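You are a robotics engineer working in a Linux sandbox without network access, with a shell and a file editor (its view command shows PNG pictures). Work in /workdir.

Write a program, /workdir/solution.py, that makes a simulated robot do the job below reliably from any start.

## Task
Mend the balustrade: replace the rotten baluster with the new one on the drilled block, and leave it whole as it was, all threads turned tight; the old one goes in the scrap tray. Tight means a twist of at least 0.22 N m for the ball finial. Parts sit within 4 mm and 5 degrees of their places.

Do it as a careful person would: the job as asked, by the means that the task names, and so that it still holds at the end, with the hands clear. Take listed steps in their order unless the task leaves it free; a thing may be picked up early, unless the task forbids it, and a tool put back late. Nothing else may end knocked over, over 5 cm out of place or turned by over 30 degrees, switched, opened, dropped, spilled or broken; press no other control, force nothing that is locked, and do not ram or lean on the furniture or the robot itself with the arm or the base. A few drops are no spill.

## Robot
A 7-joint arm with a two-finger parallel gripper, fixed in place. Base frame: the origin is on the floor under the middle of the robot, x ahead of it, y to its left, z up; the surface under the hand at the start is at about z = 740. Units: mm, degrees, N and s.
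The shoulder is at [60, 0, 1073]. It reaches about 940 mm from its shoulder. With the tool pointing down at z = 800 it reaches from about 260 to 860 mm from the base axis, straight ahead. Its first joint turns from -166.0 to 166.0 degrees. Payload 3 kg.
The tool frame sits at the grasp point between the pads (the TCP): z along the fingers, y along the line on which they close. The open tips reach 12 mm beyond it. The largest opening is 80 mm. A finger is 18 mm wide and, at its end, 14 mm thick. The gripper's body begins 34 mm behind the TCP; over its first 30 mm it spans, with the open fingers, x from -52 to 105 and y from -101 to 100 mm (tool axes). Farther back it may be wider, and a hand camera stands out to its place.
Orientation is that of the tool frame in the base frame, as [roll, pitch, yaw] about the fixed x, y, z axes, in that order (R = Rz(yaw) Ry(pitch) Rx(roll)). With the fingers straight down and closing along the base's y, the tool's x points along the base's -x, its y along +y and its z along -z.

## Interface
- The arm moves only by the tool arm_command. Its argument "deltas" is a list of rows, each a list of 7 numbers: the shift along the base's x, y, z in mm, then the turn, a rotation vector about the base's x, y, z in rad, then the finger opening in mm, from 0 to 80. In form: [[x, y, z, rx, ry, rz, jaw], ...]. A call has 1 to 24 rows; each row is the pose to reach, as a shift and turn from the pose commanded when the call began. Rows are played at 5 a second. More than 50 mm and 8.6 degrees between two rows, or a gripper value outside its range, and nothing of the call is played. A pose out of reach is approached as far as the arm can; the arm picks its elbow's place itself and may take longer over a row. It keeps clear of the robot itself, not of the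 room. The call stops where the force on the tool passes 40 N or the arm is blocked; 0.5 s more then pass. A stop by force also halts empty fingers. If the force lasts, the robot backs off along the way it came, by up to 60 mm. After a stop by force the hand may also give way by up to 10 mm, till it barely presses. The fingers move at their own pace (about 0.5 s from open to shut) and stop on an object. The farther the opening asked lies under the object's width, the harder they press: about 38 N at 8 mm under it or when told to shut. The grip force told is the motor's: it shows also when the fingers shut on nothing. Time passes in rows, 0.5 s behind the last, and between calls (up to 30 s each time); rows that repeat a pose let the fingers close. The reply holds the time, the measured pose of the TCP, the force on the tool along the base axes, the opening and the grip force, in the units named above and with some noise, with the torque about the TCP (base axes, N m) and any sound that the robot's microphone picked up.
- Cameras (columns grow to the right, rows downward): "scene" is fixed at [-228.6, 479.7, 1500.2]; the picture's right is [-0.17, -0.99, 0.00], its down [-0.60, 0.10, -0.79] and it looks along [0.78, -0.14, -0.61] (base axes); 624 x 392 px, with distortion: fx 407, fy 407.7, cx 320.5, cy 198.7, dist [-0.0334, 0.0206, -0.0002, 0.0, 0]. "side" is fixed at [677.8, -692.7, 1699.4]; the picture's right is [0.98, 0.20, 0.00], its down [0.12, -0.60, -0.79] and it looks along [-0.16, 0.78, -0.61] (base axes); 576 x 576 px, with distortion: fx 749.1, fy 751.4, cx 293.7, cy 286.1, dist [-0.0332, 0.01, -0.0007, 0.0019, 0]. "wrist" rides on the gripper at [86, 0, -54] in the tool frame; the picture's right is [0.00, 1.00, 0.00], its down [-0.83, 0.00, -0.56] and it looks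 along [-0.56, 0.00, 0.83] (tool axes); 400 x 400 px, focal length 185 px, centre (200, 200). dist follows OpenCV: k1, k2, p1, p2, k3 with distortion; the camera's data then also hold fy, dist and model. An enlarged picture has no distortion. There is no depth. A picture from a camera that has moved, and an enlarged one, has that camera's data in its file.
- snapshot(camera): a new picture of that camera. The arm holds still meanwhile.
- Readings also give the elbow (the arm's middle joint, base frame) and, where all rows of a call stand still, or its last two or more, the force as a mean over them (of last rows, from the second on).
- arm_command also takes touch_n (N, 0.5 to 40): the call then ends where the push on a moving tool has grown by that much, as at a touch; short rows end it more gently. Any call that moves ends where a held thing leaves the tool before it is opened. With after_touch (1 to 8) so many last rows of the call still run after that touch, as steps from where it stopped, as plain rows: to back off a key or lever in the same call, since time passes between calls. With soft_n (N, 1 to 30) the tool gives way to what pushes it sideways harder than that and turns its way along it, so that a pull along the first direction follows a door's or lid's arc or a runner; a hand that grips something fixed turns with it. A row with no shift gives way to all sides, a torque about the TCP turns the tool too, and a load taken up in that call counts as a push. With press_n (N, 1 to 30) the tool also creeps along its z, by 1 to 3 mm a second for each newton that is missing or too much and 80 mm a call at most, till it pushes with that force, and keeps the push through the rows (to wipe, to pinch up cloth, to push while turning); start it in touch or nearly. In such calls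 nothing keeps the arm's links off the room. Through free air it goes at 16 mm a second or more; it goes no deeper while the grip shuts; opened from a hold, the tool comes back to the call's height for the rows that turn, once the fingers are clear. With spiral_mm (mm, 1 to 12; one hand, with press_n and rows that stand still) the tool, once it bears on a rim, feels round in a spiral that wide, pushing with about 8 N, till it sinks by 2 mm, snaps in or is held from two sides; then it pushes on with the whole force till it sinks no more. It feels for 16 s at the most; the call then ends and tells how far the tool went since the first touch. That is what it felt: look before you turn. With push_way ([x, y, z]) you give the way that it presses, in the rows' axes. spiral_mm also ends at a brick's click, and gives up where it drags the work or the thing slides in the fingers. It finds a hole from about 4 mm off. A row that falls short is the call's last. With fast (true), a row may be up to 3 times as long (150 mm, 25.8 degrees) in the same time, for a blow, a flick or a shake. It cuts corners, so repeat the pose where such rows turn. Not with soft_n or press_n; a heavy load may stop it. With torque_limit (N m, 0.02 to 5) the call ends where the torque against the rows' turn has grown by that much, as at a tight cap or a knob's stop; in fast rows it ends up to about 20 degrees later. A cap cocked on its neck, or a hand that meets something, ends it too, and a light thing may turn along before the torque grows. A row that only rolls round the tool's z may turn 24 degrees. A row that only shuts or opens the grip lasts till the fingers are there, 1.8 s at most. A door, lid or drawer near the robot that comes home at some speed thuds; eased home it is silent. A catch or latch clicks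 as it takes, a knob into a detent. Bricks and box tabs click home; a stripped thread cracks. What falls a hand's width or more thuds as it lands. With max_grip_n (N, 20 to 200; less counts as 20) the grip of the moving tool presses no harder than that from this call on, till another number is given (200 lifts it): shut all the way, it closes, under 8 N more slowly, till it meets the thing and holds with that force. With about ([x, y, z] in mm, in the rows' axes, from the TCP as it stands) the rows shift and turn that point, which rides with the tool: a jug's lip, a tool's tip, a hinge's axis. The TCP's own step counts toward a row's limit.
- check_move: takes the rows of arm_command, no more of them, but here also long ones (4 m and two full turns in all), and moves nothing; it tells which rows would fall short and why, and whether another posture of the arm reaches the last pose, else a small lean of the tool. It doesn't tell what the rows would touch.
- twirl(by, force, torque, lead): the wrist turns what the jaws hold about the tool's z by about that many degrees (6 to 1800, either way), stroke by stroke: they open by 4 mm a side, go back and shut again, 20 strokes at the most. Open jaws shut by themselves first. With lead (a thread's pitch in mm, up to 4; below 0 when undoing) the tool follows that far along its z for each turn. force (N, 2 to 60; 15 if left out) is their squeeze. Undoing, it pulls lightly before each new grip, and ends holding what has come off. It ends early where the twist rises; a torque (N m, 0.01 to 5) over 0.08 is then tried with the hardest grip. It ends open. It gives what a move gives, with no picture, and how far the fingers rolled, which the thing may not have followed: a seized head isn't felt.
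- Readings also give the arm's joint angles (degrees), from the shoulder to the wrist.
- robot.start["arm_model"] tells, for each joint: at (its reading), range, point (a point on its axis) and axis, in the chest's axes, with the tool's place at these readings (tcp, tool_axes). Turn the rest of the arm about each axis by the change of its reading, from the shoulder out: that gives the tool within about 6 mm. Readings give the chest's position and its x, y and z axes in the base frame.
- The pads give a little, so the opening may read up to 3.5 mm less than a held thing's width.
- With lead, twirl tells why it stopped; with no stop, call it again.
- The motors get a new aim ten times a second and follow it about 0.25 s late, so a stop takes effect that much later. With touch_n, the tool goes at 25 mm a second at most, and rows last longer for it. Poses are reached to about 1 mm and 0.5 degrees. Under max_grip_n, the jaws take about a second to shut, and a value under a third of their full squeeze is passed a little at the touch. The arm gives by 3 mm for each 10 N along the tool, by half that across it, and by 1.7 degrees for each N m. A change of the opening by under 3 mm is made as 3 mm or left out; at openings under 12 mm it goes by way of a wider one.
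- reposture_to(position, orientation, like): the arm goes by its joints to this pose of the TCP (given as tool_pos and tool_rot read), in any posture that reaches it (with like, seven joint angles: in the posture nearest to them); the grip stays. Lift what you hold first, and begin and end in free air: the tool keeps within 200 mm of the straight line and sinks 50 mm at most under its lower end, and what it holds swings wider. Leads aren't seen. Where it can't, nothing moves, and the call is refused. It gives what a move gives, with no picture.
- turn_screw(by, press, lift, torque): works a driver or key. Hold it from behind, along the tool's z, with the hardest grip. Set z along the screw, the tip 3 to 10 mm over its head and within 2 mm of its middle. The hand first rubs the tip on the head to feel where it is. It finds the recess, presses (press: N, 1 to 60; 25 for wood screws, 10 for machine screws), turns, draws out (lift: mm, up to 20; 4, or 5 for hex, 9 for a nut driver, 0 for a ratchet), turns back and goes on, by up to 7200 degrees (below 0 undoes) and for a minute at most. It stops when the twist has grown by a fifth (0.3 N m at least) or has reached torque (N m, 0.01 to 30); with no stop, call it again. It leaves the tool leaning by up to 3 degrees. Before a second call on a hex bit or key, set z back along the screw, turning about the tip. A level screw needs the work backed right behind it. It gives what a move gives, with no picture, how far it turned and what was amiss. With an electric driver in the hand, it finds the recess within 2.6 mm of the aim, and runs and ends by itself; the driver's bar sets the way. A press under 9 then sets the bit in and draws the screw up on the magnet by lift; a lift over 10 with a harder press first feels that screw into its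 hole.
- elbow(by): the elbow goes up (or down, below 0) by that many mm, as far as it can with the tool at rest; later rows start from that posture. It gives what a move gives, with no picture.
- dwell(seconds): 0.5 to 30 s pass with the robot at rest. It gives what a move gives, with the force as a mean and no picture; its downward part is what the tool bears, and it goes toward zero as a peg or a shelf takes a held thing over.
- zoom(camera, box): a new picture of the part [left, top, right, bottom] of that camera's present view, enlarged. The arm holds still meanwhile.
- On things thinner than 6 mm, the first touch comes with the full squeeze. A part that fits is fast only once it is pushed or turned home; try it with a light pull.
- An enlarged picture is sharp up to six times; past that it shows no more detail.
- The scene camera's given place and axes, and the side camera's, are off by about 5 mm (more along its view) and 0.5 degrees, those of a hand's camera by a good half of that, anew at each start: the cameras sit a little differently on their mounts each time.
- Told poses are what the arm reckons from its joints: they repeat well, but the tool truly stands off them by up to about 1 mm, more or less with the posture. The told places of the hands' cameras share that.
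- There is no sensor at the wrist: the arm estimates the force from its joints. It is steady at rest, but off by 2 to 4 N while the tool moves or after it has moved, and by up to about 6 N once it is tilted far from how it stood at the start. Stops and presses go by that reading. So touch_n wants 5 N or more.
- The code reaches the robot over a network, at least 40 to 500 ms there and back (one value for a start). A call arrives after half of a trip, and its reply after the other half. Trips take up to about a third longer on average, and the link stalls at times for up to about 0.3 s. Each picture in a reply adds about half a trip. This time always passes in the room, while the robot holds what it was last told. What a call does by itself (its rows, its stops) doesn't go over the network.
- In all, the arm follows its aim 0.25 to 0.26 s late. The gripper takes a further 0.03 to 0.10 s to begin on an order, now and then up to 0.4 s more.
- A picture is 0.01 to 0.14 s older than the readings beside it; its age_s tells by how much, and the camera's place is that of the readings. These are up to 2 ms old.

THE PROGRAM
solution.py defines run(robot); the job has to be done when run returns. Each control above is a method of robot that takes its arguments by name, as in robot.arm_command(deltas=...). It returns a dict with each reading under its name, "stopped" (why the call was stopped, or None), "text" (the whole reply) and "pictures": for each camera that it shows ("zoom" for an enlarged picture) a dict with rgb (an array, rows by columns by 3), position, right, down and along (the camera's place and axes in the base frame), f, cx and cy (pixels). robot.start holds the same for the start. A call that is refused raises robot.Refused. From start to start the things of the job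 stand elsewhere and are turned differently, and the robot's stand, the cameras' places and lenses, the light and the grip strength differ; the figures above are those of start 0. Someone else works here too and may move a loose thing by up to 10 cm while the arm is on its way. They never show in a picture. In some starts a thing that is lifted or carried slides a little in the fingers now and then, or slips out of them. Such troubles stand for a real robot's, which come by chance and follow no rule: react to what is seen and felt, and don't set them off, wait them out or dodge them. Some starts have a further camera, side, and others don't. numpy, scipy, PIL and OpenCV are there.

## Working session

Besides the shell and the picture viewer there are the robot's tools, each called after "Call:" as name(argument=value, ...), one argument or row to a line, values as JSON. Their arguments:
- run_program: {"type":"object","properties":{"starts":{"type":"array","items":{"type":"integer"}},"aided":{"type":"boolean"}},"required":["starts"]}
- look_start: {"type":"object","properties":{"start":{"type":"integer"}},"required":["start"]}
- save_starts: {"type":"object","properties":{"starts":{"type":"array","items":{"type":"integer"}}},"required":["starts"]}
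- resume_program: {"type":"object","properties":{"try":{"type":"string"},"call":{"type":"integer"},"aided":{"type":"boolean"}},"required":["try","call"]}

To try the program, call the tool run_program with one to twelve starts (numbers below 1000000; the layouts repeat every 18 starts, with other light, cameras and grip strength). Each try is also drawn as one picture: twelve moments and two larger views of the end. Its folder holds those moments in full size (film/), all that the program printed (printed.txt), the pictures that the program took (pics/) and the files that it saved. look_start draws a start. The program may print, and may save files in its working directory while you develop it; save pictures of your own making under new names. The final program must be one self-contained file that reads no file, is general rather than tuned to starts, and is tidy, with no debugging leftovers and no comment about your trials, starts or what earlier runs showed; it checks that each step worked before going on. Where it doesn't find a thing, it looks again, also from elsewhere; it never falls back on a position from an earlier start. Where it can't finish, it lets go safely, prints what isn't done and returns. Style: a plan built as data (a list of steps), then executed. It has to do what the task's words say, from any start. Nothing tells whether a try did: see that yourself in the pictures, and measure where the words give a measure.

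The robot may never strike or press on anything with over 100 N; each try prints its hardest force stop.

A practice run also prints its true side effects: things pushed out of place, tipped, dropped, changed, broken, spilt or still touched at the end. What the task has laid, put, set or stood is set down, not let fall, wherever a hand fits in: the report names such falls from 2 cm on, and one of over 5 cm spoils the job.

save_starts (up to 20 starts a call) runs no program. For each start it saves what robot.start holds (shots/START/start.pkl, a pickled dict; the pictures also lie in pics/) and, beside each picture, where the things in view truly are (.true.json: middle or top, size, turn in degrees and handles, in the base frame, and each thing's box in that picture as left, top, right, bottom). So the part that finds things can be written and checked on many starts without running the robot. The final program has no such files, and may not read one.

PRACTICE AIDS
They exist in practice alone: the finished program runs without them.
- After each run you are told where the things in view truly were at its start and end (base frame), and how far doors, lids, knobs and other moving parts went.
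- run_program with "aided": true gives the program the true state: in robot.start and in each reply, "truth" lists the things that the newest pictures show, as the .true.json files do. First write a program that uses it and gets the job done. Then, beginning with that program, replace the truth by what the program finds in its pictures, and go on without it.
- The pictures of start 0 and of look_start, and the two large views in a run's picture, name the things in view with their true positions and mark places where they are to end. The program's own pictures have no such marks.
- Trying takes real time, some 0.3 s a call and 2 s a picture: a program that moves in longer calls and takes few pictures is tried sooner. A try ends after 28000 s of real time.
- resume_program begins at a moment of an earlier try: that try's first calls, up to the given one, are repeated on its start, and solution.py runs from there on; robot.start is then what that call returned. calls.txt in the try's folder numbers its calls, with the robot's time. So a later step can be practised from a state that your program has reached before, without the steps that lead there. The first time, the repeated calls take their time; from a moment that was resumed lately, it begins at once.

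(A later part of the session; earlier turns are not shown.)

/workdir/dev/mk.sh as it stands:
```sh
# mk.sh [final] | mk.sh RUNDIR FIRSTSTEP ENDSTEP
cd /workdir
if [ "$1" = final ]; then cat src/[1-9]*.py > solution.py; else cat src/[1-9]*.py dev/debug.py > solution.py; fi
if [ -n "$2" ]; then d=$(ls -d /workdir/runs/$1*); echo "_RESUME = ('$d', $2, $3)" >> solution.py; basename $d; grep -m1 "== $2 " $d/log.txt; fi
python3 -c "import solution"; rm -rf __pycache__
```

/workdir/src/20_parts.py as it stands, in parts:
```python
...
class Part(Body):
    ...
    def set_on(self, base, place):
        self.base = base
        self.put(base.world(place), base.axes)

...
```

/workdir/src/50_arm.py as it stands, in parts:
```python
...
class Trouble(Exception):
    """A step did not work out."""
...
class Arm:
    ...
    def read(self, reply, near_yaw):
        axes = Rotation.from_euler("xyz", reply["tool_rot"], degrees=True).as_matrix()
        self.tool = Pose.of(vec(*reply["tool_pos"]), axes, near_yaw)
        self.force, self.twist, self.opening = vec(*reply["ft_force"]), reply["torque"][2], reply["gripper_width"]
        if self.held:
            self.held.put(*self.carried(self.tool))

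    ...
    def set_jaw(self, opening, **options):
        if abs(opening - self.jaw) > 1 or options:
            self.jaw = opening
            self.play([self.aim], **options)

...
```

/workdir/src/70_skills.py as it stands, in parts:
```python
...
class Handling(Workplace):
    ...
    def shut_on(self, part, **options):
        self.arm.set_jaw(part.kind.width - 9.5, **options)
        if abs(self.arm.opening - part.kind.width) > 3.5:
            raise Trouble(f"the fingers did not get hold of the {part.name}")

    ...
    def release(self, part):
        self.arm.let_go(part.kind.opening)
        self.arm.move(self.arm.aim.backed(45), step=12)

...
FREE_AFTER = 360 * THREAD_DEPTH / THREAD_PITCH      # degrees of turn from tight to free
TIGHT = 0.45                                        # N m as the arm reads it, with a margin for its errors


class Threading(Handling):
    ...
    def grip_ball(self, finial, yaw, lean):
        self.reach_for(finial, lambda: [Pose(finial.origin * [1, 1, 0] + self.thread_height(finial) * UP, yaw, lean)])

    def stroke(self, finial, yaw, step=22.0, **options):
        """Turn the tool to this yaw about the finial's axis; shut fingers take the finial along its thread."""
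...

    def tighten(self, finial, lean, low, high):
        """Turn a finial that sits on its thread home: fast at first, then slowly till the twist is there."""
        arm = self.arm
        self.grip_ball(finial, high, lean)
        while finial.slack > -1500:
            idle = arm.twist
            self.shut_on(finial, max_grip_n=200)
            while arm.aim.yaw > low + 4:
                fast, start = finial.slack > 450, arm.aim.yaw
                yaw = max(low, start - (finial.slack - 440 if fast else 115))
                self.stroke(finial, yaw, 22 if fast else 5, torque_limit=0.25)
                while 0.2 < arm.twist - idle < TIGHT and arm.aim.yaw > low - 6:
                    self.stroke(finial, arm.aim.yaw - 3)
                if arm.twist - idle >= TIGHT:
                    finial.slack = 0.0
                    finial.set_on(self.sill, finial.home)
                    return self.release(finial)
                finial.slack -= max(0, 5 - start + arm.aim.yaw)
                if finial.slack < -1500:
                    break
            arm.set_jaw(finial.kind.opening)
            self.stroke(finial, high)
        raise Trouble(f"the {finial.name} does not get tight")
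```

```bash
cd /workdir && cat src/60_job.py src/90_plan.py dev/debug.py
```

```text
# ---------------------------------------------------------------- finding things and getting about

TRAVEL_HEIGHT = 285.0       # over the bench, for the lowest point of the hand and its load
GOOD_FIT = 0.55
LEVEL = (0.3, 0.3)          # how far, in degrees, a standing thing may be off the level


class Workplace:
    """The things on the bench as the cameras show them, and safe ways among them."""

    def __init__(self, robot):
        self.arm = Arm(robot)
        self.eyes = Eyes(robot, self.arm)
        self.sill, self.tray, self.block = Part("sill", SILL), Part("tray", TRAY), Part("block", BLOCK)
        self.balusters = [Part("baluster", BALUSTER, vec(x, 0, SILL_TOP + SHOULDER_Z)) for x in SOCKET_X]
        self.parts = {part.name: part for part in (
            Part("drilled rail", DRILLED_RAIL, vec(0, 0, POST_TOP + 7)),
            Part("handrail", HANDRAIL, vec(0, 0, POST_TOP + 25)),
            Part("first finial", FINIAL, vec(STUD_X[0], 0, POST_TOP + 36 + FINIAL_FOOT)),
            Part("second finial", FINIAL, vec(STUD_X[1], 0, POST_TOP + 36 + FINIAL_FOOT)))}
        self.things = [self.sill] + self.balusters + list(self.parts.values())
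        self.sill.origin = vec(*Bench.MIDDLE[:2], BENCH_Z)
        for part in self.things[1:]:
            part.set_on(self.sill, part.home)
        self.bench, self.views, self.cloud = None, [], {}

    def group(self, part):
        """The parts that stand and move together with this one, the carrying one first."""
        base = part.base or part
        return [base] + [thing for thing in self.things if thing.base is base]

    def besides(self, parts):
        return [thing for thing in self.things if thing not in parts]

    def obstacles(self, ignore):
        things = self.besides(list(ignore) + [self.arm.held])
        for thing in things:
            if thing not in self.cloud:
                self.cloud[thing] = thing.local(thing.fill(10))
        return np.vstack([thing.world(self.cloud[thing]) for thing in things]
                         + ([self.bench.points] if self.bench else []))

    def moving_bodies(self, pose, opening):
        held = self.arm.held
        return arm_bodies(pose, opening) + ([Body(held.name, [held.kind.hull], *self.arm.carried(pose))] if held else [])

    def clearance(self, pose, points, opening=None, load=True):
        """The least distance, up to 40 mm, of the arm at pose from the points and from the bench top."""
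        bodies = self.moving_bodies(pose, self.arm.jaw if opening is None else opening)
        points = points[np.abs(points[:, :2] - pose.position[:2]).max(1) < 420]
        least = min(40.0, bodies[1].fill(999)[:, 2].min() - BENCH_Z + 15)
        for body in bodies if load else bodies[:4]:
            near = body.local(points[points[:, 2] > body.fill(999)[:, 2].min() - 40])
            if len(near):
                least = min(least, *(box.distance(near).min() for box in body.solids))
        return least

    def worth(self, pose, points, opening=None):
        """How good a pose is to grip or let go in."""
        return self.clearance(pose, points, opening, load=False) - pose.strain()

    def route(self, goal):
        """The poses that lead to goal: straight if that is short and clear, else over the top of all things."""
        start, points = self.arm.aim, self.obstacles([])
        straight = start.line_to(goal, 20.0)
        wanted = min(25, self.clearance(start, points), self.clearance(goal, points)) - 2
        if np.linalg.norm((goal.position - start.position)[:2]) < 160:
            if all(self.clearance(pose, points) >= wanted for pose in straight):
                return straight
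        hang = max(pose.position[2] - body.fill(999)[:, 2].min()
                   for pose in start.line_to(goal, 999, 15) + [start] for body in self.moving_bodies(pose, 80))
        ends = [vec(azimuth(p.position), np.linalg.norm((p.position - SHOULDER)[:2]),
                    max(p.position[2], BENCH_Z + TRAVEL_HEIGHT + hang), *p.angles) for p in (start, goal)]
        ways = []
        for t in np.linspace(0, 1, 2 + int(abs(ends[1][0] - ends[0][0]) / 20)):
            side, radius, z, *angles = ends[0] + t * (ends[1] - ends[0])
            ways.append(Pose(around_robot(side, radius, z), *angles).within_reach())
        poses = [start]
        for way in ways:
            poses += [pose.within_reach() for pose in poses[-1].line_to(way, 40.0)]
        return poses[1:] + poses[-1].line_to(goal, 20.0)

    def travel(self, goal):
        self.arm.follow(self.route(goal))

    def look_from_above(self, point, height, twist=0.0):
        """Bring the wrist camera this high over the bench and have it face point."""
        yaw = azimuth(point) + twist
        position = point * [1, 1, 0] + (BENCH_Z + height) * UP
        self.travel(Pose(position - 0.25 * (position[2] - point[2]) * heading(yaw), yaw, -8).within_reach())

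    def seek(self, views, parts, reach, turns, enough=GOOD_FIT):
        """Search for parts around their present place. Returns whether they were found; else they stay."""
        poses = [part.pose() for part in parts]
        if search(views, parts, self.besides(parts), reach, turns, count=8) > enough:
            return True
        for part, pose in zip(parts, poses):
            part.put(*pose)
        return False

    def confirm(self, views, parts, spread, axes=np.eye(3)):
        """Fit parts near their present place. Returns whether they were seen there; else they stay."""
        poses = [part.pose() for part in parts]
        if fit(views, parts, self.things, spread, axes) > GOOD_FIT:
            return True
        for part, pose in zip(parts, poses):
            part.put(*pose)
        return False

    def locate(self, part):
        """Look where a part is now, searching from other places if need be. Returns whether it had moved."""
        before = part.fill(999)
        group = sorted(self.group(part), key=lambda thing: thing is self.block)
        views = [self.eyes.close_up(group)]
        found = self.confirm(views, group, (5, 5, 0.5, 0, 0, 1.5))
        if found and part.base is self.sill:
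            found = self.confirm(views, [part], (1.5, 1.5, 0.5, *LEVEL, 0.5))
        if found:
            return np.abs(part.fill(999) - before).max() > 8
        turns = [0.0] if group[0].kind.round and part.tilt() < 10 else np.arange(-45, 46, 5.0)
        for twist in (None, 0, 90, -90):
            if twist is not None:
                self.look_from_above(part.origin, 400, twist)
            if self.seek([self.eyes.snapshot("wrist")], group, 140, turns):
                return True
        raise Trouble(f"the {part.name} is not to be seen")

    def seats(self, part):
        """The seats that a part could have fallen into, as the carrying part and the place on it."""
        seats = [(self.block, (BLOCK_TOP + SHOULDER_Z) * UP)] if part is self.parts["new baluster"] else []
        return seats + [(self.sill, part.home + (part.kind is FINIAL) * THREAD_DEPTH * UP)]

    def find_fallen(self, part):
        """Find a part that has slipped: back in a seat, or wherever it has come to rest."""
        below, views = part.origin * [1, 1, 0] + self.sill.origin[2] * UP, []
        part.origin = below
        for twists, reach in (((-40, 50), 200), ((140, -90), 350), (None, 1100)):
            for twist in twists or ():
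                self.look_from_above(below, 420, twist)
                views.append(self.eyes.snapshot("wrist"))
            views += [] if twists else self.sweep(0) + self.sweep(90)
            self.confirm(views, self.group(self.sill), (5, 5, 0.5, 0, 0, 1.5))
            found = []
            for base, place in self.seats(part):
                part.put(base.world(place), base.axes)
                found.append((fit(views, [part], self.things, (2, 2, 2, 1, 1, 1)), base, part.pose()))
            for height, axes, turns in part.rests():
                part.put(below + height * UP, axes)
                search(views, [part], self.besides([part]), reach, turns, count=8)
                found.append((fit(views, [part], self.things, (3, 3, 5, 3, 3, 3)), None, part.pose()))
            share, base, pose = max(found, key=lambda entry: entry[0])
            if share > GOOD_FIT:
                part.base = base
                return part.put(*pose)
            part.origin = below
        raise Trouble(f"the {part.name} is not to be found")

    def sweep(self, twist):
        """Wrist pictures along that stretch of the bench which lies within reach."""
        sides = np.arange(-150, 151, 5.0)
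        ring = np.array([[around_robot(side, radius) for side in sides] for radius in range(400, 751, 25)])
        bench = np.max([view.tint_at("bench", ring, view.clear_of([]))[0] for view in self.eyes.first], axis=0)
        sides = np.r_[sides[bench.sum(0) > 3], azimuth(self.sill.origin)]
        views = []
        for side in np.linspace(sides.min() + 10, sides.max() - 10, 2 + int(np.ptp(sides) / 50)):
            self.look_from_above(around_robot(side, 680), 470, twist)
            views.append(self.eyes.snapshot("wrist"))
        return views

    def find_balustrade(self):
        """Find the balustrade, and set the wrist camera right by looking at it from several sides."""
        frame, views = self.group(self.sill), self.eyes.first
        for twist in (0, 90, None):
            move_together(frame, self.sill.origin, (Bench.MIDDLE - self.sill.origin) * [1, 1, 0], np.eye(3))
            if self.seek(views, frame, 800, HALF_TURN, enough=0.3):
                self.look_from_above(self.sill.origin + 130 * UP, 480)
                self.views = [self.eyes.snapshot("wrist")]
                if self.seek(self.views, frame, 140, np.arange(-20, 21, 5.0)):
                    break
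            if twist is None:
                raise Trouble("the balustrade was not found")
            views = self.sweep(twist)
        for twist in (140, 30, -80):
            self.look_from_above(self.sill.origin + 130 * UP, 350, twist)
            self.views.append(self.eyes.snapshot("wrist"))
        if fit(self.views, frame, [], (4, 4, 1.5, 0.1, 0.1, 1), camera=self.eyes.cameras["wrist"]) < GOOD_FIT:
            raise Trouble("the balustrade does not look as it should")

    def survey(self):
        """Find the tray and the new baluster, the free places on the bench, and what is in the way."""
        new = self.parts["new baluster"] = Part("new baluster", BALUSTER)
        self.block.origin = self.tray.origin = vec(*Bench.MIDDLE[:2], self.sill.origin[2])
        new.set_on(self.block, (BLOCK_TOP + SHOULDER_Z) * UP)
        missing = [([self.tray], HALF_TURN), ([new, self.block], [0.0])]
        for twist in (0, 90, -60):
            self.views += self.sweep(twist)
            self.eyes.cameras["wrist"].learn_bench(self.views)
            for parts, turns in list(missing):
                if self.seek(self.views, parts, 800, turns):
                    self.things += parts
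                    missing.remove((parts, turns))
            if not missing:
                self.bench = Bench(self.views, self.things, self.sill.origin[2])
                return
        raise Trouble(f"the {missing[0][0][0].name} was not found")


# ---------------------------------------------------------------- the job

class Job(Threading):
    """The steps of the plan. Each can be taken up again from whatever state a trouble has left."""

    def take_off_finial(self, name):
        finial = self.parts[name]
        if finial.base is self.sill:
            self.unscrew(finial)
            self.set_down(finial)

    def take_off_rail(self, name):
        rail = self.parts[name]
        if rail.base is self.sill:
            self.take(rail)
            self.set_down(rail)

    def find_rotten(self):
        """The rotten baluster is the one that has lost the colour of wood."""
        views, facing = [], wrap(self.sill.yaw() + 90 - azimuth(self.sill.origin), 0, 180)
        for twist in (facing, facing / 2 + 20, facing / 2 - 20):
            self.look_from_above(self.sill.origin + 60 * UP + 60 * heading(azimuth(self.sill.origin) + twist), 320, twist)
            self.locate(self.sill)
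            views.append(self.eyes.close_up(self.balusters))
            shares = [tint_share(views, baluster, self.things, "wood") for baluster in self.balusters]
            if sorted(shares)[1] > min(shares) + 0.3:
                rotten = self.parts["rotten baluster"] = self.balusters[int(np.argmin(shares))]
                rotten.name, rotten.tint = "rotten baluster", "grey"
                self.parts["new baluster"].home = rotten.home
                return
        raise Trouble("no baluster looks rotten")

    def lies_in_tray(self, part):
        ends = self.tray.local(part.world([TIP_Z * UP, -TIP_Z * UP]))
        return TRAY.hull.distance(ends).max() < 0

    def scrap(self, name):
        part = self.parts[name]
        if not self.lies_in_tray(part):
            self.take(part, self.lean_for(part.grip_point() + 30 * UP), lambda pose: self.facing(pose.yaw))
            self.lay_in_tray(part)
        self.look_from_above(self.tray.origin, 300)
        if not self.confirm([self.eyes.close_up([self.tray])], [part], (20, 20, 2, 0, 0, 15)):
            raise Trouble(f"the {name} is not to be seen in the tray")
        part.base = self.tray

    def put_in(self, name):
        part = self.parts[name]
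        home = self.sill.world(part.home)
        if part.base is self.sill:
            return
        if part.kind.round:
            self.take(part, self.lean_for(part.grip_point(), home + 90 * UP))
        else:
            def fits_at_home(pose):
                return -Pose.of(home, yawed(self.sill.yaw() - part.yaw()) @ pose.axes).strain()
            self.take(part, bonus=fits_at_home)
        self.seat(part)

    def screw_on(self, name):
        finial = self.parts[name]
        lean, low, high = self.stroke_range(finial)
        if finial.base is not self.sill:
            self.take(finial, lean)
            self.start_thread(finial, low, high)
        self.tighten(finial, lean, low, high)

    def inspect(self):
        """Look whether each part sits in its place."""
        views, frame = [], self.group(self.sill)
        for twist in (-50, 50):
            self.look_from_above(self.sill.origin + 130 * UP, 350, twist)
            self.locate(self.sill)
            views.append(self.eyes.snapshot("wrist"))
        for part in frame[1:]:
            fit(views, [part], self.things, (2, 2, 3, *LEVEL, 0.5))
            if np.linalg.norm(part.origin - self.sill.world(part.home)) > 3.5:
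                raise Trouble(f"the {part.name} does not sit in its place")

    def recover(self):
        """After a trouble: empty the hand, draw it back, and find what has slipped."""
        arm = self.arm
        if arm.held:
            self.set_down(arm.held)
        if arm.tool.position[2] < BENCH_Z + TRAVEL_HEIGHT:
            arm.set_jaw(max(arm.jaw, min(80, arm.opening + 18)))
            arm.move(arm.aim.backed(45).within_reach(), step=12)
        if arm.lost:
            self.find_fallen(arm.lost)
            arm.lost = None

    def stand_clear(self):
        self.look_from_above(around_robot(azimuth(self.arm.aim.position), 550), 450)


PLAN = [
    ("find the balustrade", Job.find_balustrade),
    ("look the bench over", Job.survey),
    ("unscrew the first finial", Job.take_off_finial, "first finial"),
    ("unscrew the second finial", Job.take_off_finial, "second finial"),
    ("lift the handrail off", Job.take_off_rail, "handrail"),
    ("lift the drilled rail off", Job.take_off_rail, "drilled rail"),
    ("find the rotten baluster", Job.find_rotten),
    ("lay the rotten baluster in the tray", Job.scrap, "rotten baluster"),
    ("put the new baluster in", Job.put_in, "new baluster"),
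    ("put the drilled rail back", Job.put_in, "drilled rail"),
    ("put the handrail back", Job.put_in, "handrail"),
    ("screw the second finial tight", Job.screw_on, "second finial"),
    ("screw the first finial tight", Job.screw_on, "first finial"),
    ("check the balustrade", Job.inspect),
    ("stand clear", Job.stand_clear),
]
ATTEMPTS = 3


def attempt(robot, title, *actions):
    """Carry the actions out in turn. Returns whether all went well."""
    try:
        for action in actions:
            action()
    except (Trouble, robot.Refused) as trouble:
        print(f"{title}: {trouble}")
        return False
    return True


def run(robot):
    job = Job(robot)
    for number, (title, step, *arguments) in enumerate(PLAN):
        action = functools.partial(step, job, *arguments)
        if not (attempt(robot, title, action)
                or any(attempt(robot, title, job.recover, action) for _ in range(ATTEMPTS - 1))):
            attempt(robot, "let go", job.recover)
            attempt(robot, "stand clear", job.stand_clear)
            print("Not done: " + "; ".join(entry[0] for entry in PLAN[number:]))
            return
    print("The balustrade is mended.")


# ======== development logging (not part of the solution)
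import pickle, inspect, traceback, os
np.set_printoptions(precision=1, suppress=True, linewidth=200)
_S = dict(clock=0, n=0, calls=0, rec=[], truth=None, log=None, job=None, k=0)
def _log(*a):
    print('%5.1f #%d' % (_S['clock'], _S['calls']), *a, file=_S['log'], flush=True)
class _Robot:
    def __init__(s, r): s.r, s.start, s.Refused = r, r.start, r.Refused
    def __getattr__(s, name):
        def call(**kw):
            r = getattr(s.r, name)(**kw); _S['calls'] += 1
            _S['clock'] = r.get('clock', _S['clock']); _S['truth'] = r.get('truth', _S['truth'])
            if name == 'arm_command':
                who = [f.function for f in inspect.stack()[3:7]]
                ex = [l for l in r['text'].split('\n') if l.startswith(('sound', 'heard')) or 'leant' in l]
                _log('  ', '<'.join(who[:3]), len(kw['deltas']), {k: v for k, v in kw.items() if k != 'deltas'} or '', vec(*r['tool_pos']), 'F', vec(*r['ft_force']), 'Tz', r['torque'][2], 'w', r['gripper_width'], (r['stopped'] or '')[:90], r.get('sound', ''), *ex)
            return r
        return call
_view = Eyes.view
def _v(self, name, pic):
    v = _view(self, name, pic); t = self.arm.tool; v.n = _S['n']; _S['n'] += 1
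    _S['rec'].append(dict(pic=pic, p=t.position, R=t.axes, w=self.arm.opening, camera=name, truth=_S['truth'])); return v
Eyes.view = _v
_fit = fit
_fits = []
def fit(views, bodies, others, spread, *a, **k):
    before = bodies[0].pose(); who = [f.function for f in inspect.stack()[1:4]]
    cam = views[0].camera
    entry = dict(views=[v.n for v in views], bodies=[(b.name, *b.pose()) for b in bodies], others=[(b.name, *b.pose()) for b in others if b not in bodies], spread=spread, axes=a, cam=(cam.shift, cam.rotation, cam.bench_colour), who=who, guides=[float(s.origin[0]) if hasattr(s,'origin') else float(s.centre[0]) for s in bodies[0].solids] if bodies[0].name == 'guides' else None)
    r = _fit(views, bodies, others, spread, *a, **k); b = bodies[0]
    entry.update(after=[b.pose() for b in bodies], share=r); _fits.append(entry)
    tr = ''
    if _S['truth']:
        ts = [t for t in _S['truth'] if t.get('centre') and (b.name.split()[-1] in t['name'])]
        if ts:
            t = min(ts, key=lambda t: np.linalg.norm(vec(*t['centre']) - b.origin)); tr = 'true %s %s %s' % (t['centre'], t['yaw'], t.get('tilt'))
    _log('fit%d' % (len(_fits) - 1), '<'.join(who[:2]), 'v%d' % views[-1].n, b.name, len(bodies), '%.2f' % r, b.origin, 'yaw %.1f tilt %.1f' % (b.yaw(), b.tilt()), 'd', b.origin - before[0], tr)
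    return r
_KINDS = {k: v for k, v in globals().items() if isinstance(v, Kind)}
class _P(pickle.Pickler):
    def persistent_id(s, o):
        if isinstance(o, _Robot): return 'robot'
        if isinstance(o, View): return 'view'
        if isinstance(o, type) and o.__name__ in globals() and globals()[o.__name__] is o and o.__module__ == Kind.__module__: return 'g:' + o.__name__
        for k, v in _KINDS.items():
            if o is v: return 'g:' + k
            if o is v.solids: return 's:' + k
class _U(pickle.Unpickler):
    def persistent_load(s, i): return _S['robot'] if i == 'robot' else None if i == 'view' else _Job if i == 'g:Job' else globals()[i[2:]] if i[0] == 'g' else globals()[i[2:]].solids
_Job = Job
def _wrap(k, title, step):
    def f(job, *a):
        _S['job'] = job; _log('==', k, title)
        if k > 1 and not os.path.exists('state%d.pkl' % k):
            globals()['Job'] = _Job
            with open('state%d.pkl' % k, 'wb') as o: _P(o).dump((job, _S['calls']))
        return step(job, *a)
    return f
PLAN = [(t, _wrap(k, t, s), *a) for k, (t, s, *a) in enumerate(PLAN)]
_RESUME = None
_run = run
_print = print
def print(*a, **k):
    if 'file' not in k: _print('%5.1f #%d !!' % (_S['clock'], _S['calls']), *a, file=_S['log'], flush=True)
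    _print(*a, **k)
def run(robot):
    _S['log'] = open('log.txt', 'w')
    try:
        _S['robot'] = r = _Robot(robot)
        if _RESUME:
            job, _S['calls'] = _U(open('%s/state%d.pkl' % _RESUME[:2], 'rb')).load()
            job.views = []; job.eyes.first = []
            globals()['Job'] = lambda robot: job
            PLAN[:] = PLAN[_RESUME[1]:_RESUME[2]]
        _run(r)
    except Exception: print(traceback.format_exc()[-900:])
    finally: pickle.dump(_S['rec'], open('rec.pkl', 'wb')); pickle.dump(_fits, open('fits.pkl', 'wb')); _S['log'].close()
```

```bash
cd /workdir && cat src/30_vision.py src/40_search.py
```

```text
# ---------------------------------------------------------------- pictures

def ramp(values, low, high):
    return np.clip((values - low) / (high - low), 0, 1).astype(np.float32)


class Camera:
    """How far a camera truly sits from its told place, in its own axes, and how it renders the bench."""

    def __init__(self):
        self.shift, self.rotation, self.bench_colour = np.zeros(3), np.eye(3), None

    def learn_bench(self, views):
        """The bench top is the large bluish green surface in front of the robot."""
        x, y = np.meshgrid(np.arange(-200, 1000, 10.0), np.arange(-900, 900, 10.0))
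        plane = np.dstack([x, y, np.full_like(x, BENCH_Z)])
        near = np.abs(np.hypot(x, y) - 675) < 325
        colours = np.vstack([v.sample(v.colour, v.project(plane)[0])[near & v.shows(plane)] for v in views])
        colours = colours[colours[:, 0] <= np.percentile(colours[:, 0], 85)]
        middle = np.median(colours[colours[:, 1] <= np.percentile(colours[:, 1], 15)], axis=0)
        for _ in range(5):
            middle = np.median(colours[(np.abs(colours - middle) < [0.8, 0.07, 0.1]).all(1)], axis=0)
        self.bench_colour = middle


class View:
    """One picture with its camera."""

    def __init__(self, picture, camera, hand):
        self.camera, self.hand, self.tints = camera, hand, {}
        self.told_eye = vec(*picture["position"])
        self.told_axes = Rotation.from_matrix(np.array([picture[k] for k in ("right", "down", "along")]).T).as_matrix()
        self.f, self.centre = float(picture["f"]), vec(picture["cx"], picture["cy"]) - 0.5
        self.rgb = np.ascontiguousarray(picture["rgb"], np.uint8)
        if picture.get("dist") is not None:
            lens, plain = (np.array([[self.f, 0, self.centre[0]], [0, fy, self.centre[1]], [0, 0, 1]])
                           for fy in (picture.get("fy", self.f), self.f))
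            self.rgb = cv2.undistort(self.rgb, lens, np.array(picture["dist"], float), None, plain)
        r, g, b = np.log(cv2.GaussianBlur(self.rgb.astype(np.float32), (0, 0), 0.8) + 10).transpose(2, 0, 1)
        self.colour = np.dstack([(r + g + b) / 3, r - g, g - b])
        self.size = vec(self.rgb.shape[1], self.rgb.shape[0])

    @property
    def eye(self):
        return self.told_eye + self.told_axes @ self.camera.shift

    @property
    def axes(self):
        return self.told_axes @ self.camera.rotation

    def project(self, points):
        local = (points - self.eye) @ self.axes
        depth = np.maximum(local[..., 2], 1e-3)
        return self.centre + self.f * local[..., :2] / depth[..., None], depth

    def shows(self, points, margin=2):
        pixels, depth = self.project(points)
        return (depth > 20) & np.all((pixels > margin) & (pixels < self.size - 1 - margin), -1)

    def sample(self, image, pixels):
        return cv2.remap(image, pixels.astype(np.float32), None, cv2.INTER_LINEAR, borderMode=cv2.BORDER_REPLICATE)

    def tint(self, name):
        """For each pixel, from 0 to 1, how much it looks like bench, wood, red plastic or grey wood."""
        if not self.tints:
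            light, warm, yellow = (self.colour - self.camera.bench_colour).transpose(2, 0, 1)
            red = ramp(warm - yellow, 0.36, 0.5) * ramp(warm, 0.35, 0.5)
            bench = self.bench_mask(light, warm, yellow)
            self.tints = {"bench": bench, "red": red, "wood": ramp(warm, 0.15, 0.36) * (1 - red),
                          "grey": ramp(warm, 0.4, 0.2) * (1 - bench)}
        return self.tints[name]

    def bench_mask(self, light, warm, yellow):
        """Plainly green pixels, and the worn patches that join them without a sharp edge."""
        calm = cv2.GaussianBlur(warm + 0.12 * np.maximum(light, 0), (0, 0), 1.2)
        loose = (calm < 0.22) & (np.abs(yellow - 0.02) < 0.12) & (light > -1.0) & (self.clear_of([]) > 0)
        plain = ndimage.binary_opening(loose & (calm < 0.1), np.ones((3, 3)))
        patches, count = ndimage.label(loose & (ndimage.gaussian_gradient_magnitude(light, 0.8) < 0.035))
        green = np.r_[0, ndimage.mean(plain, patches, np.arange(1, count + 1))] > 0.5
        return cv2.morphologyEx((plain | green[patches]).astype(np.float32), cv2.MORPH_CLOSE, np.ones((3, 3)))

    def clear_of(self, bodies):
        """0 where the gripper or one of the bodies covers the picture, 1 elsewhere."""
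        mask = np.ones(self.rgb.shape[:2], np.float32)
        for body in bodies + self.hand:
            for solid in body.solids:
                pixels, depth = self.project(body.world(solid.fill(15)))
                if (depth > 10).any():
                    cv2.fillConvexPoly(mask, cv2.convexHull(pixels[depth > 10].astype(np.int32)), 0)
        return mask

    def tint_at(self, name, points, clear):
        """A tint at a grid of points, and where the picture shows them."""
        pixels = self.project(points)[0]
        seen = self.shows(points) * self.sample(clear, pixels)
        return self.sample(self.tint(name), pixels) * seen, seen

    def outline(self, bodies, others):
        """The samples of the bodies' edges that this picture should show."""
        eye = self.eye
        spacing = max(2.0, 7 * np.linalg.norm(bodies[0].origin - eye) / self.f)
        rows = np.vstack([body.edges(eye, spacing) for body in bodies])
        rows = rows[self.shows(rows[:, :3], 4)]
        for body in bodies + others + self.hand:
            if len(rows):
                rows = rows[~body.blocks(rows[:, :3], eye)]
        return rows


class EdgeSearch:
    """How strong the picture's edges are across each sample of a model's outline."""

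    STEPS = 48

    def __init__(self, view, rows, body, reach):
        points, self.weight = rows[:, :3], rows[:, 6]
        pixels, depth = view.project(points)
        tangent = view.project(points + 0.1 * rows[:, 3:6])[0] - pixels
        tangent /= np.linalg.norm(tangent, axis=1, keepdims=True) + 1e-9
        normal = tangent[:, ::-1] * [1, -1]
        pixel = depth / view.f
        self.noise = np.hypot(0.15, 0.45 * pixel)
        self.step = np.maximum(reach / self.STEPS, pixel / 3)
        offsets = np.arange(-self.STEPS, self.STEPS + 1) * (self.step / pixel)[:, None]
        across = pixels[:, None] + offsets[..., None] * normal[:, None]
        gap = np.maximum(1.0, self.step / pixel)[:, None, None] * normal[:, None]
        change = sum(view.sample(view.colour, across + gap + k * tangent[:, None])
                     - view.sample(view.colour, across - gap + k * tangent[:, None]) for k in (-2, 0, 2)) / 3
        self.strength = np.linalg.norm(change * [1.0, 1.6, 1.0], axis=2)
        if body.tint == "wood":     # lines drawn on the bench are no edges of it
            self.strength *= 1 - np.minimum(*(view.sample(view.tint("bench"), across + k * gap) for k in (-4, 4)))

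        local = (points - view.eye) @ view.axes
        by_local = np.c_[normal, -(normal * local[:, :2]).sum(1) / local[:, 2]]
        by_world = by_local @ view.axes.T
        self.by_body = np.c_[by_world, np.cross(points - body.origin, by_world)]
        self.by_camera = -np.c_[by_local, np.cross(local, by_local)]

    def peaks(self, count=4):
        """The strongest edges across each sample: their offsets in mm and how much they count."""
        s = self.strength
        height = np.where((s[:, 1:-1] > s[:, :-2]) & (s[:, 1:-1] >= s[:, 2:]), s[:, 1:-1], 0)
        index = np.argsort(-height, axis=1)[:, :count]
        before, top, after = (np.take_along_axis(s, index + k, 1) for k in range(3))
        between = np.clip(0.5 * (before - after) / np.minimum(before - 2 * top + after, -1e-9), -1, 1)
        height = np.take_along_axis(height, index, 1)
        return (index + 1 + between - self.STEPS) * self.step[:, None], height ** 2 / (height ** 2 + 0.06 ** 2)

    def score(self, changes):
        """For each change of pose, how well the outline would lie on edges."""
        worth = ndimage.maximum_filter1d(self.strength / (self.strength + 0.12), 5, axis=1)
        worth -= worth.mean(1, keepdims=True)
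        keep = np.arange(0, len(worth), 1 + len(worth) // 250)
        index = np.rint(changes @ self.by_body[keep].T / self.step[keep]).astype(int) + self.STEPS
        return (worth[keep, np.clip(index, 0, 2 * self.STEPS)] * self.weight[keep]).sum(1)


def fit(views, bodies, others, spread, axes=np.eye(3), camera=None):
    """Move the bodies together until their outlines lie on the edges in the pictures.

    spread is how far the pose may be off: mm along the axes, then degrees about them. With camera,
    that camera's seat is corrected too. Returns the share of the outline that was seen, counted
    for the direction in which it holds the bodies worst.
    """
    lead, others = bodies[0], [b for b in others if b not in bodies]
    sigma = np.r_[spread[:3], np.radians(spread[3:]), (3.0,) * 3, (0.006,) * 3] + 1e-7
    if camera is None:
        sigma[6:] = 1e-7
    frame = np.kron(np.eye(2), axes)
    extent = np.linalg.norm(lead.fill(200) - lead.origin, axis=1).max()
    widest = max(3.0, 1.3 * (sigma[:3].max() + extent * sigma[3:6].max()))
    total = np.zeros(12)
    for stage, reach in enumerate((widest, min(widest, 5.0), 3.0, 2.0)):
        outlines = [(view, view.outline(bodies, others)) for view in views]
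        searches = [EdgeSearch(view, rows, lead, reach) for view, rows in outlines if len(rows) > 5]
        if not searches:
            return 0.0
        change = np.zeros(12)
        if stage == 0:
            random, width = np.random.default_rng(0), sigma[:6]
            for _ in range(4):
                tried = change[:6] + np.vstack([np.zeros(6), random.uniform(-1, 1, (2500, 6))]) * width
                change[:6] = tried[np.argmax(sum(s.score(tried @ frame.T) for s in searches))]
                width = width * 0.45
        slopes = np.vstack([np.c_[s.by_body @ frame, s.by_camera * (camera is not None)] for s in searches])
        offsets, worth = (np.vstack(x) for x in zip(*(s.peaks() for s in searches)))
        noise, weight = (np.concatenate([getattr(s, k) for s in searches]) for k in ("noise", "weight"))
        for blur in np.geomspace(reach / 3, reach / 12, 8):
            miss = offsets - (slopes @ change)[:, None]
            share = worth * np.exp(-0.5 * miss ** 2 / (blur ** 2 + 2 * noise[:, None] ** 2))
            share /= share.sum(1, keepdims=True) + 0.15
            w = 0.2 * weight / noise ** 2
            normal = (slopes.T * (w * share.sum(1))) @ slopes + np.diag(sigma ** -2.0)
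            pull = slopes.T @ (w * (share * offsets).sum(1)) - total / sigma ** 2
            change = sigma * np.linalg.solve(normal * np.outer(sigma, sigma), pull * sigma)
        total += change
        motion = frame @ change[:6]
        move_together(bodies, lead.origin.copy(), motion[:3], turn(motion[3:]))
        if camera is not None:
            camera.shift = camera.shift + camera.rotation @ change[6:9]
            camera.rotation = camera.rotation @ turn(change[9:])
    on_edge = ((np.abs(miss) < 0.3 + 2 * noise[:, None]) & (worth > 0.3)).any(1)
    holds = weight[:, None] * (slopes[:, :3] @ axes.T @ lead.axes) ** 2
    return min(on_edge @ weight / (weight.sum() + 3), ((on_edge @ holds + 4) / (holds.sum(0) + 5)).min())


def level_grid(middle, reach, cell, z):
    """Points at height z on a square grid about middle; the first index runs along x."""
    steps = np.arange(-round(reach / cell), round(reach / cell) + 1) * cell
    x, y = np.meshgrid(middle[0] + steps, middle[1] + steps, indexing="ij")
    return np.dstack([x, y, np.full_like(x, z)])


def likely_places(views, bodies, others, reach, turns, count):
    """Shifts and turns on the level that put the bodies on their tint, and their surroundings off it."""
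    lead, random, cell = bodies[0], np.random.default_rng(0), 5.0 if reach > 200 else 3.0
    inside = np.vstack([body.fill(7) for body in bodies if body.tint == lead.tint]) - lead.origin
    around = inside[random.integers(len(inside), size=2000)] + [15 * heading(a) for a in random.uniform(0, 360, 2000)]
    around = around[cKDTree(inside).query(around)[0] > 11][:80]
    points = np.vstack([inside[random.integers(len(inside), size=120)], around])
    weights = np.r_[np.full(120, 1 / 120), np.full(len(around), -0.7 / len(around))]
    heights = np.round((lead.origin[2] + points[:, 2]) / 8) * 8
    rim, half = int(np.hypot(points[:, 0], points[:, 1]).max() / cell) + 2, round(reach / cell)
    levels, masks = {}, [cv2.erode(view.clear_of(others), np.ones((5, 5))) for view in views]
    for z in set(heights):
        grid = level_grid(lead.origin, (half + rim) * cell, cell, z)
        tint, seen = np.sum([view.tint_at(lead.tint, grid, mask) for view, mask in zip(views, masks)], axis=0)
        levels[z] = ((tint + 0.06) / (seen + 0.3)).astype(np.float32)
    scores = np.zeros((len(turns), 2 * half + 1, 2 * half + 1), np.float32)
    for score, angle in zip(scores, turns):
        corners = np.rint(points @ yawed(angle).T / cell).astype(int) + rim
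        for (i, j, _), z, weight in zip(corners, heights, weights):
            score += np.float32(weight) * levels[z][i:i + 2 * half + 1, j:j + 2 * half + 1]
    away = np.linalg.norm((level_grid(lead.origin, half * cell, cell, 0) - SHOULDER)[..., :2], axis=2)
    scores[:, (away < 200) | (away > 1000)] = -1
    places, apart = [], round(20 / cell)
    for _ in range(count):
        k, i, j = np.unravel_index(np.argmax(scores), scores.shape)
        places.append((float(scores[k, i, j]), vec(i - half, j - half, 0) * cell, turns[k]))
        scores[max(k - 2, 0):k + 3, max(i - apart, 0):i + apart + 1, max(j - apart, 0):j + apart + 1] = -1
    return [place for place in places if place[0] > max(0.15, 0.6 * places[0][0])]


def tint_share(views, body, others, name):
    """How much of what the pictures show of a body has this tint."""
    total = np.array([0.0, 3.0])
    for view in views:
        points = body.fill(6)
        points = points[::1 + len(points) // 300]
        for other in others:
            points = points[~other.blocks(points, view.eye)] if other is not body else points
        if len(points):
            inner = view.clear_of([]) * cv2.erode(view.clear_of([]) - view.clear_of([body]), np.ones((3, 3)))
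            total += np.sum(view.tint_at(name, points[None], inner), axis=(1, 2))
    return total[0] / total[1]


def search(views, bodies, others, reach, turns, count=5):
    """Put the bodies where they match the pictures best. Returns the share of their outline seen there."""
    start = [body.pose() for body in bodies]
    best = (0.0, 0.0, start)
    for score, shift, angle in likely_places(views, bodies, others, reach, turns, count):
        move_together(bodies, start[0][0], shift, yawed(angle))
        seen = fit(views, bodies, others, (8, 8, 0, 0, 0, 6 if len(turns) > 1 else 0))
        best = max(best, (seen + score, seen, [body.pose() for body in bodies]), key=lambda b: b[0])
        for body, pose in zip(bodies, start):
            body.put(*pose)
    for body, pose in zip(bodies, best[2]):
        body.put(*pose)
    return best[1]


class Bench:
    """Where the bench top is free, and how high the things on it stand that have no model."""

    MIDDLE, REACH, CELL, TALL = vec(250, 0, 0), 850.0, 10.0, 270.0

    def __init__(self, views, known, z):
        self.z = z
        self.grid = level_grid(self.MIDDLE, self.REACH, self.CELL, z)
        masks = [view.clear_of([]) for view in views]
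        height = np.full(self.grid.shape[:2], self.TALL)
        for level in np.arange(self.TALL - 15, -1, -15):
            open_air = [view.tint_at("bench", self.grid + level * UP, mask)[0] for view, mask in zip(views, masks)]
            height[np.max(open_air, axis=0) > 0.9] = level
        patches, _ = ndimage.label(ndimage.binary_opening(height == 0, np.ones((5, 5))))
        large = (np.bincount(patches.ravel()) > 150)[patches] & (patches > 0)
        top = cv2.fillConvexPoly(np.zeros(large.shape, np.uint8), cv2.convexHull(np.argwhere(large)[:, ::-1]), 1) > 0
        height[self.distance_to(known) < 30] = 0
        height = ndimage.grey_opening(height, 2)
        self.room = ndimage.distance_transform_edt(top & (height == 0)) * self.CELL
        radius = np.linalg.norm(self.grid[..., :2] - SHOULDER[:2], axis=2)
        beyond = top[self.cells(SHOULDER + 0.85 * (self.grid - SHOULDER))] & (radius > 760)
        height[(ndimage.distance_transform_edt(top) < 3) & ~beyond | (radius > 1000)] = 0
        self.height = height
        flank = ndimage.minimum_filter(height, 3)
        self.points = np.vstack([(self.grid + level * UP)[(height >= level) & (flank < level + 15)]
                                 for level in np.arange(15, self.TALL + 1, 15)])

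    def cells(self, points):
        index = np.rint((points[..., :2] - self.grid[0, 0, :2]) / self.CELL).astype(int)
        return tuple(np.moveaxis(np.clip(index, 0, len(self.grid) - 1), -1, 0))

    def distance_to(self, bodies):
        """For each cell, how far it lies from the ground that the bodies cover."""
        open_ground = np.ones(self.grid.shape[:2], bool)
        for body in bodies:
            open_ground[self.cells(body.fill(7))] = False
        return ndimage.distance_transform_edt(open_ground) * self.CELL
```

```bash
cd /workdir && ls runs | tail -8; grep -v search runs/020_start0/log.txt | sed -n '/== 11/,$p' | awk -F'#' '{split($2,a," "); if (a[1]>=275 && a[1]<=300) print}' | cut -c1-230
```

```text
015_start0
015_start13
015_start5
016_start0
017_start0
018_start0
019_start0
020_start0
626.4 #275    shut_on<tighten<screw_on 1 {'max_grip_n': 200} [584.  425.  972.8] F [0.  1.2 0.6] Tz -0.1 w 33.9  
630.2 #276    tighten<screw_on<f 14 {'torque_limit': 0.25} [584.1 424.6 971.8] F [1.3 0.5 0.2] Tz -0.28 w 33.9  
631.5 #277    tighten<screw_on<f 1  [584.1 424.7 971.8] F [1.2 1.3 0.2] Tz -0.25 w 51.9  
635.3 #278    tighten<screw_on<f 14  [584.  425.2 972.3] F [ 0.   1.  -0.7] Tz -0.2 w 51.9  
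636.6 #279    shut_on<tighten<screw_on 1 {'max_grip_n': 200} [584.2 425.1 972.5] F [ 0.4  2.  -0.6] Tz -0.06 w 32.5  
640.4 #280    tighten<screw_on<f 13 {'torque_limit': 0.25} [583.9 424.8 971.5] F [-0.9  0.5  2.3] Tz -0.11 w 32.5  
642.1 #281    tighten<screw_on<f 4 {'torque_limit': 0.25} [584.  424.9 971.4] F [0.6 0.5 3. ] Tz -0.25 w 32.5  
643.3 #282    tighten<screw_on<f 1  [583.8 425.  970.3] F [0.  0.6 0.4] Tz -0.01 w 52.5  
647.0 #283    tighten<screw_on<f 14  [584.6 424.9 970.7] F [1.3 0.7 0.2] Tz -0.21 w 52.5  
648.4 #284    shut_on<tighten<screw_on 1 {'max_grip_n': 200} [584.3 425.3 970.9] F [1.1 0.5 0.1] Tz -0.15 w 33.9  
656.7 #285    tighten<screw_on<f 23 {'torque_limit': 0.25} [584.2 424.7 970.4] F [0.2 0.9 1. ] Tz -0.03 w 33.9  
662.2 #286    tighten<screw_on<f 23 {'torque_limit': 0.25} [583.7 425.1 970. ] F [-2.6  0.2  0.6] Tz -0.16 w 33.9  
666.4 #287    tighten<screw_on<f 12 {'torque_limit': 0.25} [583.9 425.3 969.7] F [1.  1.9 0.8] Tz -0.09 w 33.9  
667.8 #288    tighten<screw_on<f 1  [583.9 425.3 969.7] F [1.  1.9 0.9] Tz -0.08 w 51.9  
671.6 #289    tighten<screw_on<f 14  [583.6 425.6 969.8] F [ 0.5  0.8 -1.3] Tz -0.03 w 51.9  
672.9 #290    shut_on<tighten<screw_on 1 {'max_grip_n': 200} [584.5 425.2 969.9] F [-0.4  0.8 -1.1] Tz -0.01 w 33.9  
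678.5 #291    tighten<screw_on<f 23 {'torque_limit': 0.25} [584.4 424.4 969.8] F [1.2 0.8 0.4] Tz -0.09 w 33.9  
680.8 #292    tighten<screw_on<f 23 {'torque_limit': 0.25} [584.2 424.4 969.7] F [0.9 0.9 0.4] Tz -0.09 w 33.9 stopped in row 5: the torque grew by the amount asked; the commanded pose is now the measu 
682.4 #293    tighten<screw_on<f 24 {'torque_limit': 0.25} [584.1 424.3 969.7] F [1.8 1.  1.2] Tz -0.85 w 33.9 stopped in row 4: the torque grew by the amount asked; the commanded pose is now the measu 
683.6 #294    tighten<screw_on<f 24 {'torque_limit': 0.25} [584.1 424.3 969.7] F [1.9 1.2 1.1] Tz -0.64 w 33.9 stopped in row 2: the torque grew by the amount asked; the commanded pose is now the measu 
685.0 #295    tighten<screw_on<f 24 {'torque_limit': 0.25} [584.  424.3 969.7] F [1.  1.4 1.3] Tz -0.51 w 33.9 stopped in row 2: the torque grew by the amount asked; the commanded pose is now the measu 
686.3 #296    tighten<screw_on<f 24 {'torque_limit': 0.25} [584.1 424.3 969.7] F [-0.4  2.2  1.8] Tz -0.52 w 33.9 stopped in row 2: the torque grew by the amount asked; the commanded pose is now the measu 
687.6 #297    tighten<screw_on<f 23 {'torque_limit': 0.25} [584.  424.3 969.7] F [0.5 1.2 2.3] Tz -0.79 w 33.9 stopped in row 2: the torque grew by the amount asked; the commanded pose is now the measu 
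688.9 #298    tighten<screw_on<f 23 {'torque_limit': 0.25} [583.9 424.2 969.7] F [0.7 1.8 1.9] Tz -0.79 w 33.9 stopped in row 2: the torque grew by the amount asked; the commanded pose is now the measu 
690.2 #299    tighten<screw_on<f 23 {'torque_limit': 0.25} [583.4 424.7 969.5] F [-1.6  2.1  1.3] Tz -0.42 w 33.9 stopped in row 2: the torque grew by the amount asked; the commanded pose is now the measu 
691.5 #300    tighten<screw_on<f 24 {'torque_limit': 0.25} [583.2 424.5 969.5] F [-0.4  1.6  1. ] Tz -0.46 w 33.9 stopped in row 2: the torque grew by the amount asked; the commanded pose is now the measu 
```

```bash
cd /workdir && python3 - <<'E'
s=open('src/70_skills.py').read()
i=s.index('    def tighten(self')
s=s[:i]+'''    def tighten(self, finial, lean, low, high):
        """Turn a finial that sits on its thread home: fast at first, then step by step till the twist is there."""
        arm, twists = self.arm, [0.0]
        self.grip_ball(finial, high, lean)
        while finial.slack > -1000:
            idle, firm = arm.twist, False
            self.shut_on(finial, max_grip_n=200)
            if finial.slack > 130:
                self.stroke(finial, max(low, high - finial.slack + 120), torque_limit=0.3)
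            while arm.aim.yaw > low + 3 and not firm:
                self.stroke(finial, max(low, arm.aim.yaw - (4 if twists[-1] > 0.2 else 12)))
                twists.append(arm.twist - idle)
                firm = twists[-1] > FIRM_TWIST or min(twists[-4:]) > TIGHT
            loaded = arm.twist
            arm.set_jaw(finial.kind.opening)
            if firm and loaded - arm.twist > TIGHT:
                finial.slack = 0.0
                finial.set_on(self.sill, finial.home)
                return self.release(finial)
            self.stroke(finial, high)
        raise Trouble(f"the {finial.name} does not get tight")
'''
s=s.replace('''TIGHT = 0.45                                        # N m as the arm reads it, with a margin for its errors
''','''TIGHT = 0.32                                        # N m: the 0.22 asked for, and a margin for the arm's reading
FIRM_TWIST = 0.5                                    # N m to aim for; much more would turn the whole balustrade
''')
open('src/70_skills.py','w').write(s)
s=open('src/30_vision.py').read()
open('src/30_vision.py','w').write('\n'+s if not s.startswith('\n') else s)
E
tail -3 src/20_parts.py | cat -A | cut -c1-60; head -3 src/30_vision.py; sh dev/mk.sh
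```

```text
        return [{**STUDS, **SOCKETS}[self.home[0]]]$
$
$

# ---------------------------------------------------------------- pictures
```

Call:
run_program(
  starts=[0,3],
  aided=true,
)

```text
start 0: the program ran to its end; ended at 188 s after 74 calls; force stops 0; side effects: grille finial is still touched; picture: runs/021_start0/film.png
truly, at the start (base frame, mm): balustrade sill middle [675.0, 327.0, 846.0], turned -48.0 degrees; baluster middle [621.0, 387.0, 841.0], turned -48.0 degrees; baluster middle [727.0, 102.0, 829.0], turned -20.0 degrees; baluster middle [694.0, 307.0, 841.0], turned -48.0 degrees; baluster middle [730.0, 267.0, 841.0], turned -48.0 degrees; drilled rail middle [675.0, 327.0, 913.0], turned -48.0 degrees; handrail middle [675.0, 327.0, 931.0], turned -48.0 degrees; ball finial middle [585.0, 427.0, 965.0], turned -48.0 degrees; ball finial middle [766.0, 227.0, 965.0], turned -48.0 degrees; rotten baluster middle [657.0, 347.0, 841.0], turned -48.0 degrees; scrap tray top [324.0, 536.0, 744.0], turned -45.0 degrees
truly, at the end (base frame, mm): balustrade sill middle [676.0, 326.0, 846.0], turned -48.0 degrees; baluster middle [621.0, 386.0, 841.0], turned -48.0 degrees; baluster middle [727.0, 102.0, 829.0], turned -20.0 degrees; baluster middle [694.0, 306.0, 841.0], turned -48.0 degrees; baluster middle [730.0, 266.0, 841.0], turned -48.0 degrees; drilled rail middle [676.0, 326.0, 913.0], turned -48.0 degrees; handrail middle [676.0, 326.0, 931.0], turned -48.0 degrees; ball finial middle [585.0, 426.0, 965.0], turned -48.0 degrees; ball finial middle [493.0, -16.0, 1170.0], turned -165.0 degrees; rotten baluster middle [657.0, 346.0, 841.0], turned -48.0 degrees; scrap tray top [324.0,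 536.0, 744.0], turned -45.0 degrees
unscrew the first finial: the arm was stopped (the pose was not reached)
unscrew the first finial: the arm was stopped (the pose was not reached)
unscrew the first finial: the arm was stopped (the pose was not reached)
let go: the arm was stopped (the pose was not reached)
Not done: unscrew the first finial; unscrew the second finial; lift the handrail off; lift the drilled rail off; find the rotten baluster; lay the rotten baluster in the tray; put the new baluster in; put the drilled rail back; put the handrail back; screw the second finial tight; screw the first finial tight; check the balustrade; stand clear

start 3: the program ran to its end; ended at 870 s after 418 calls; force stops 0; side effects: none; picture: runs/021_start3/film.png
truly, at the start (base frame, mm): balustrade sill middle [466.0, 552.0, 846.0], turned -32.0 degrees; baluster middle [398.0, 595.0, 841.0], turned -32.0 degrees; baluster middle [246.0, 515.0, 829.0], turned -65.0 degrees; baluster middle [489.0, 538.0, 841.0], turned -32.0 degrees; baluster middle [535.0, 509.0, 841.0], turned -32.0 degrees; drilled rail middle [466.0, 552.0, 913.0], turned -32.0 degrees; handrail middle [466.0, 552.0, 931.0], turned -32.0 degrees; ball finial middle [352.0, 623.0, 965.0], turned -32.0 degrees; ball finial middle [581.0, 481.0, 965.0], turned -32.0 degrees; rotten baluster middle [444.0, 566.0, 841.0], turned -32.0 degrees; scrap tray top [79.0, 720.0, 744.0], turned 138.0 degrees; frame stile middle [571.0, 218.0, 755.0], turned -135.0 degrees; cramp wedge middle [458.0, 218.0, 752.0], turned 45.0 degrees
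truly, at the end (base frame, mm): balustrade sill middle [462.0, 553.0, 846.0], turned -32.0 degrees; baluster middle [394.0, 596.0, 841.0], turned -32.0 degrees; baluster middle [440.0, 567.0, 841.0], turned -51.0 degrees; baluster middle [485.0, 539.0, 841.0], turned -32.0 degrees; baluster middle [531.0, 510.0, 841.0], turned -32.0 degrees; drilled rail middle [462.0, 553.0, 913.0], turned -32.0 degrees; handrail middle [462.0, 554.0, 931.0], turned -32.0 degrees; ball finial middle [348.0, 624.0, 965.0], turned 131.0 degrees; ball finial middle [577.0, 482.0, 965.0], turned 58.0 degrees; rotten baluster middle [77.0, 716.0, 757.0], turned -40.0 degrees; scrap tray top [79.0, 720.0, 744.0], turned 138.0 degrees
put the handrail back: the handrail slipped out
The balustrade is mended.
```

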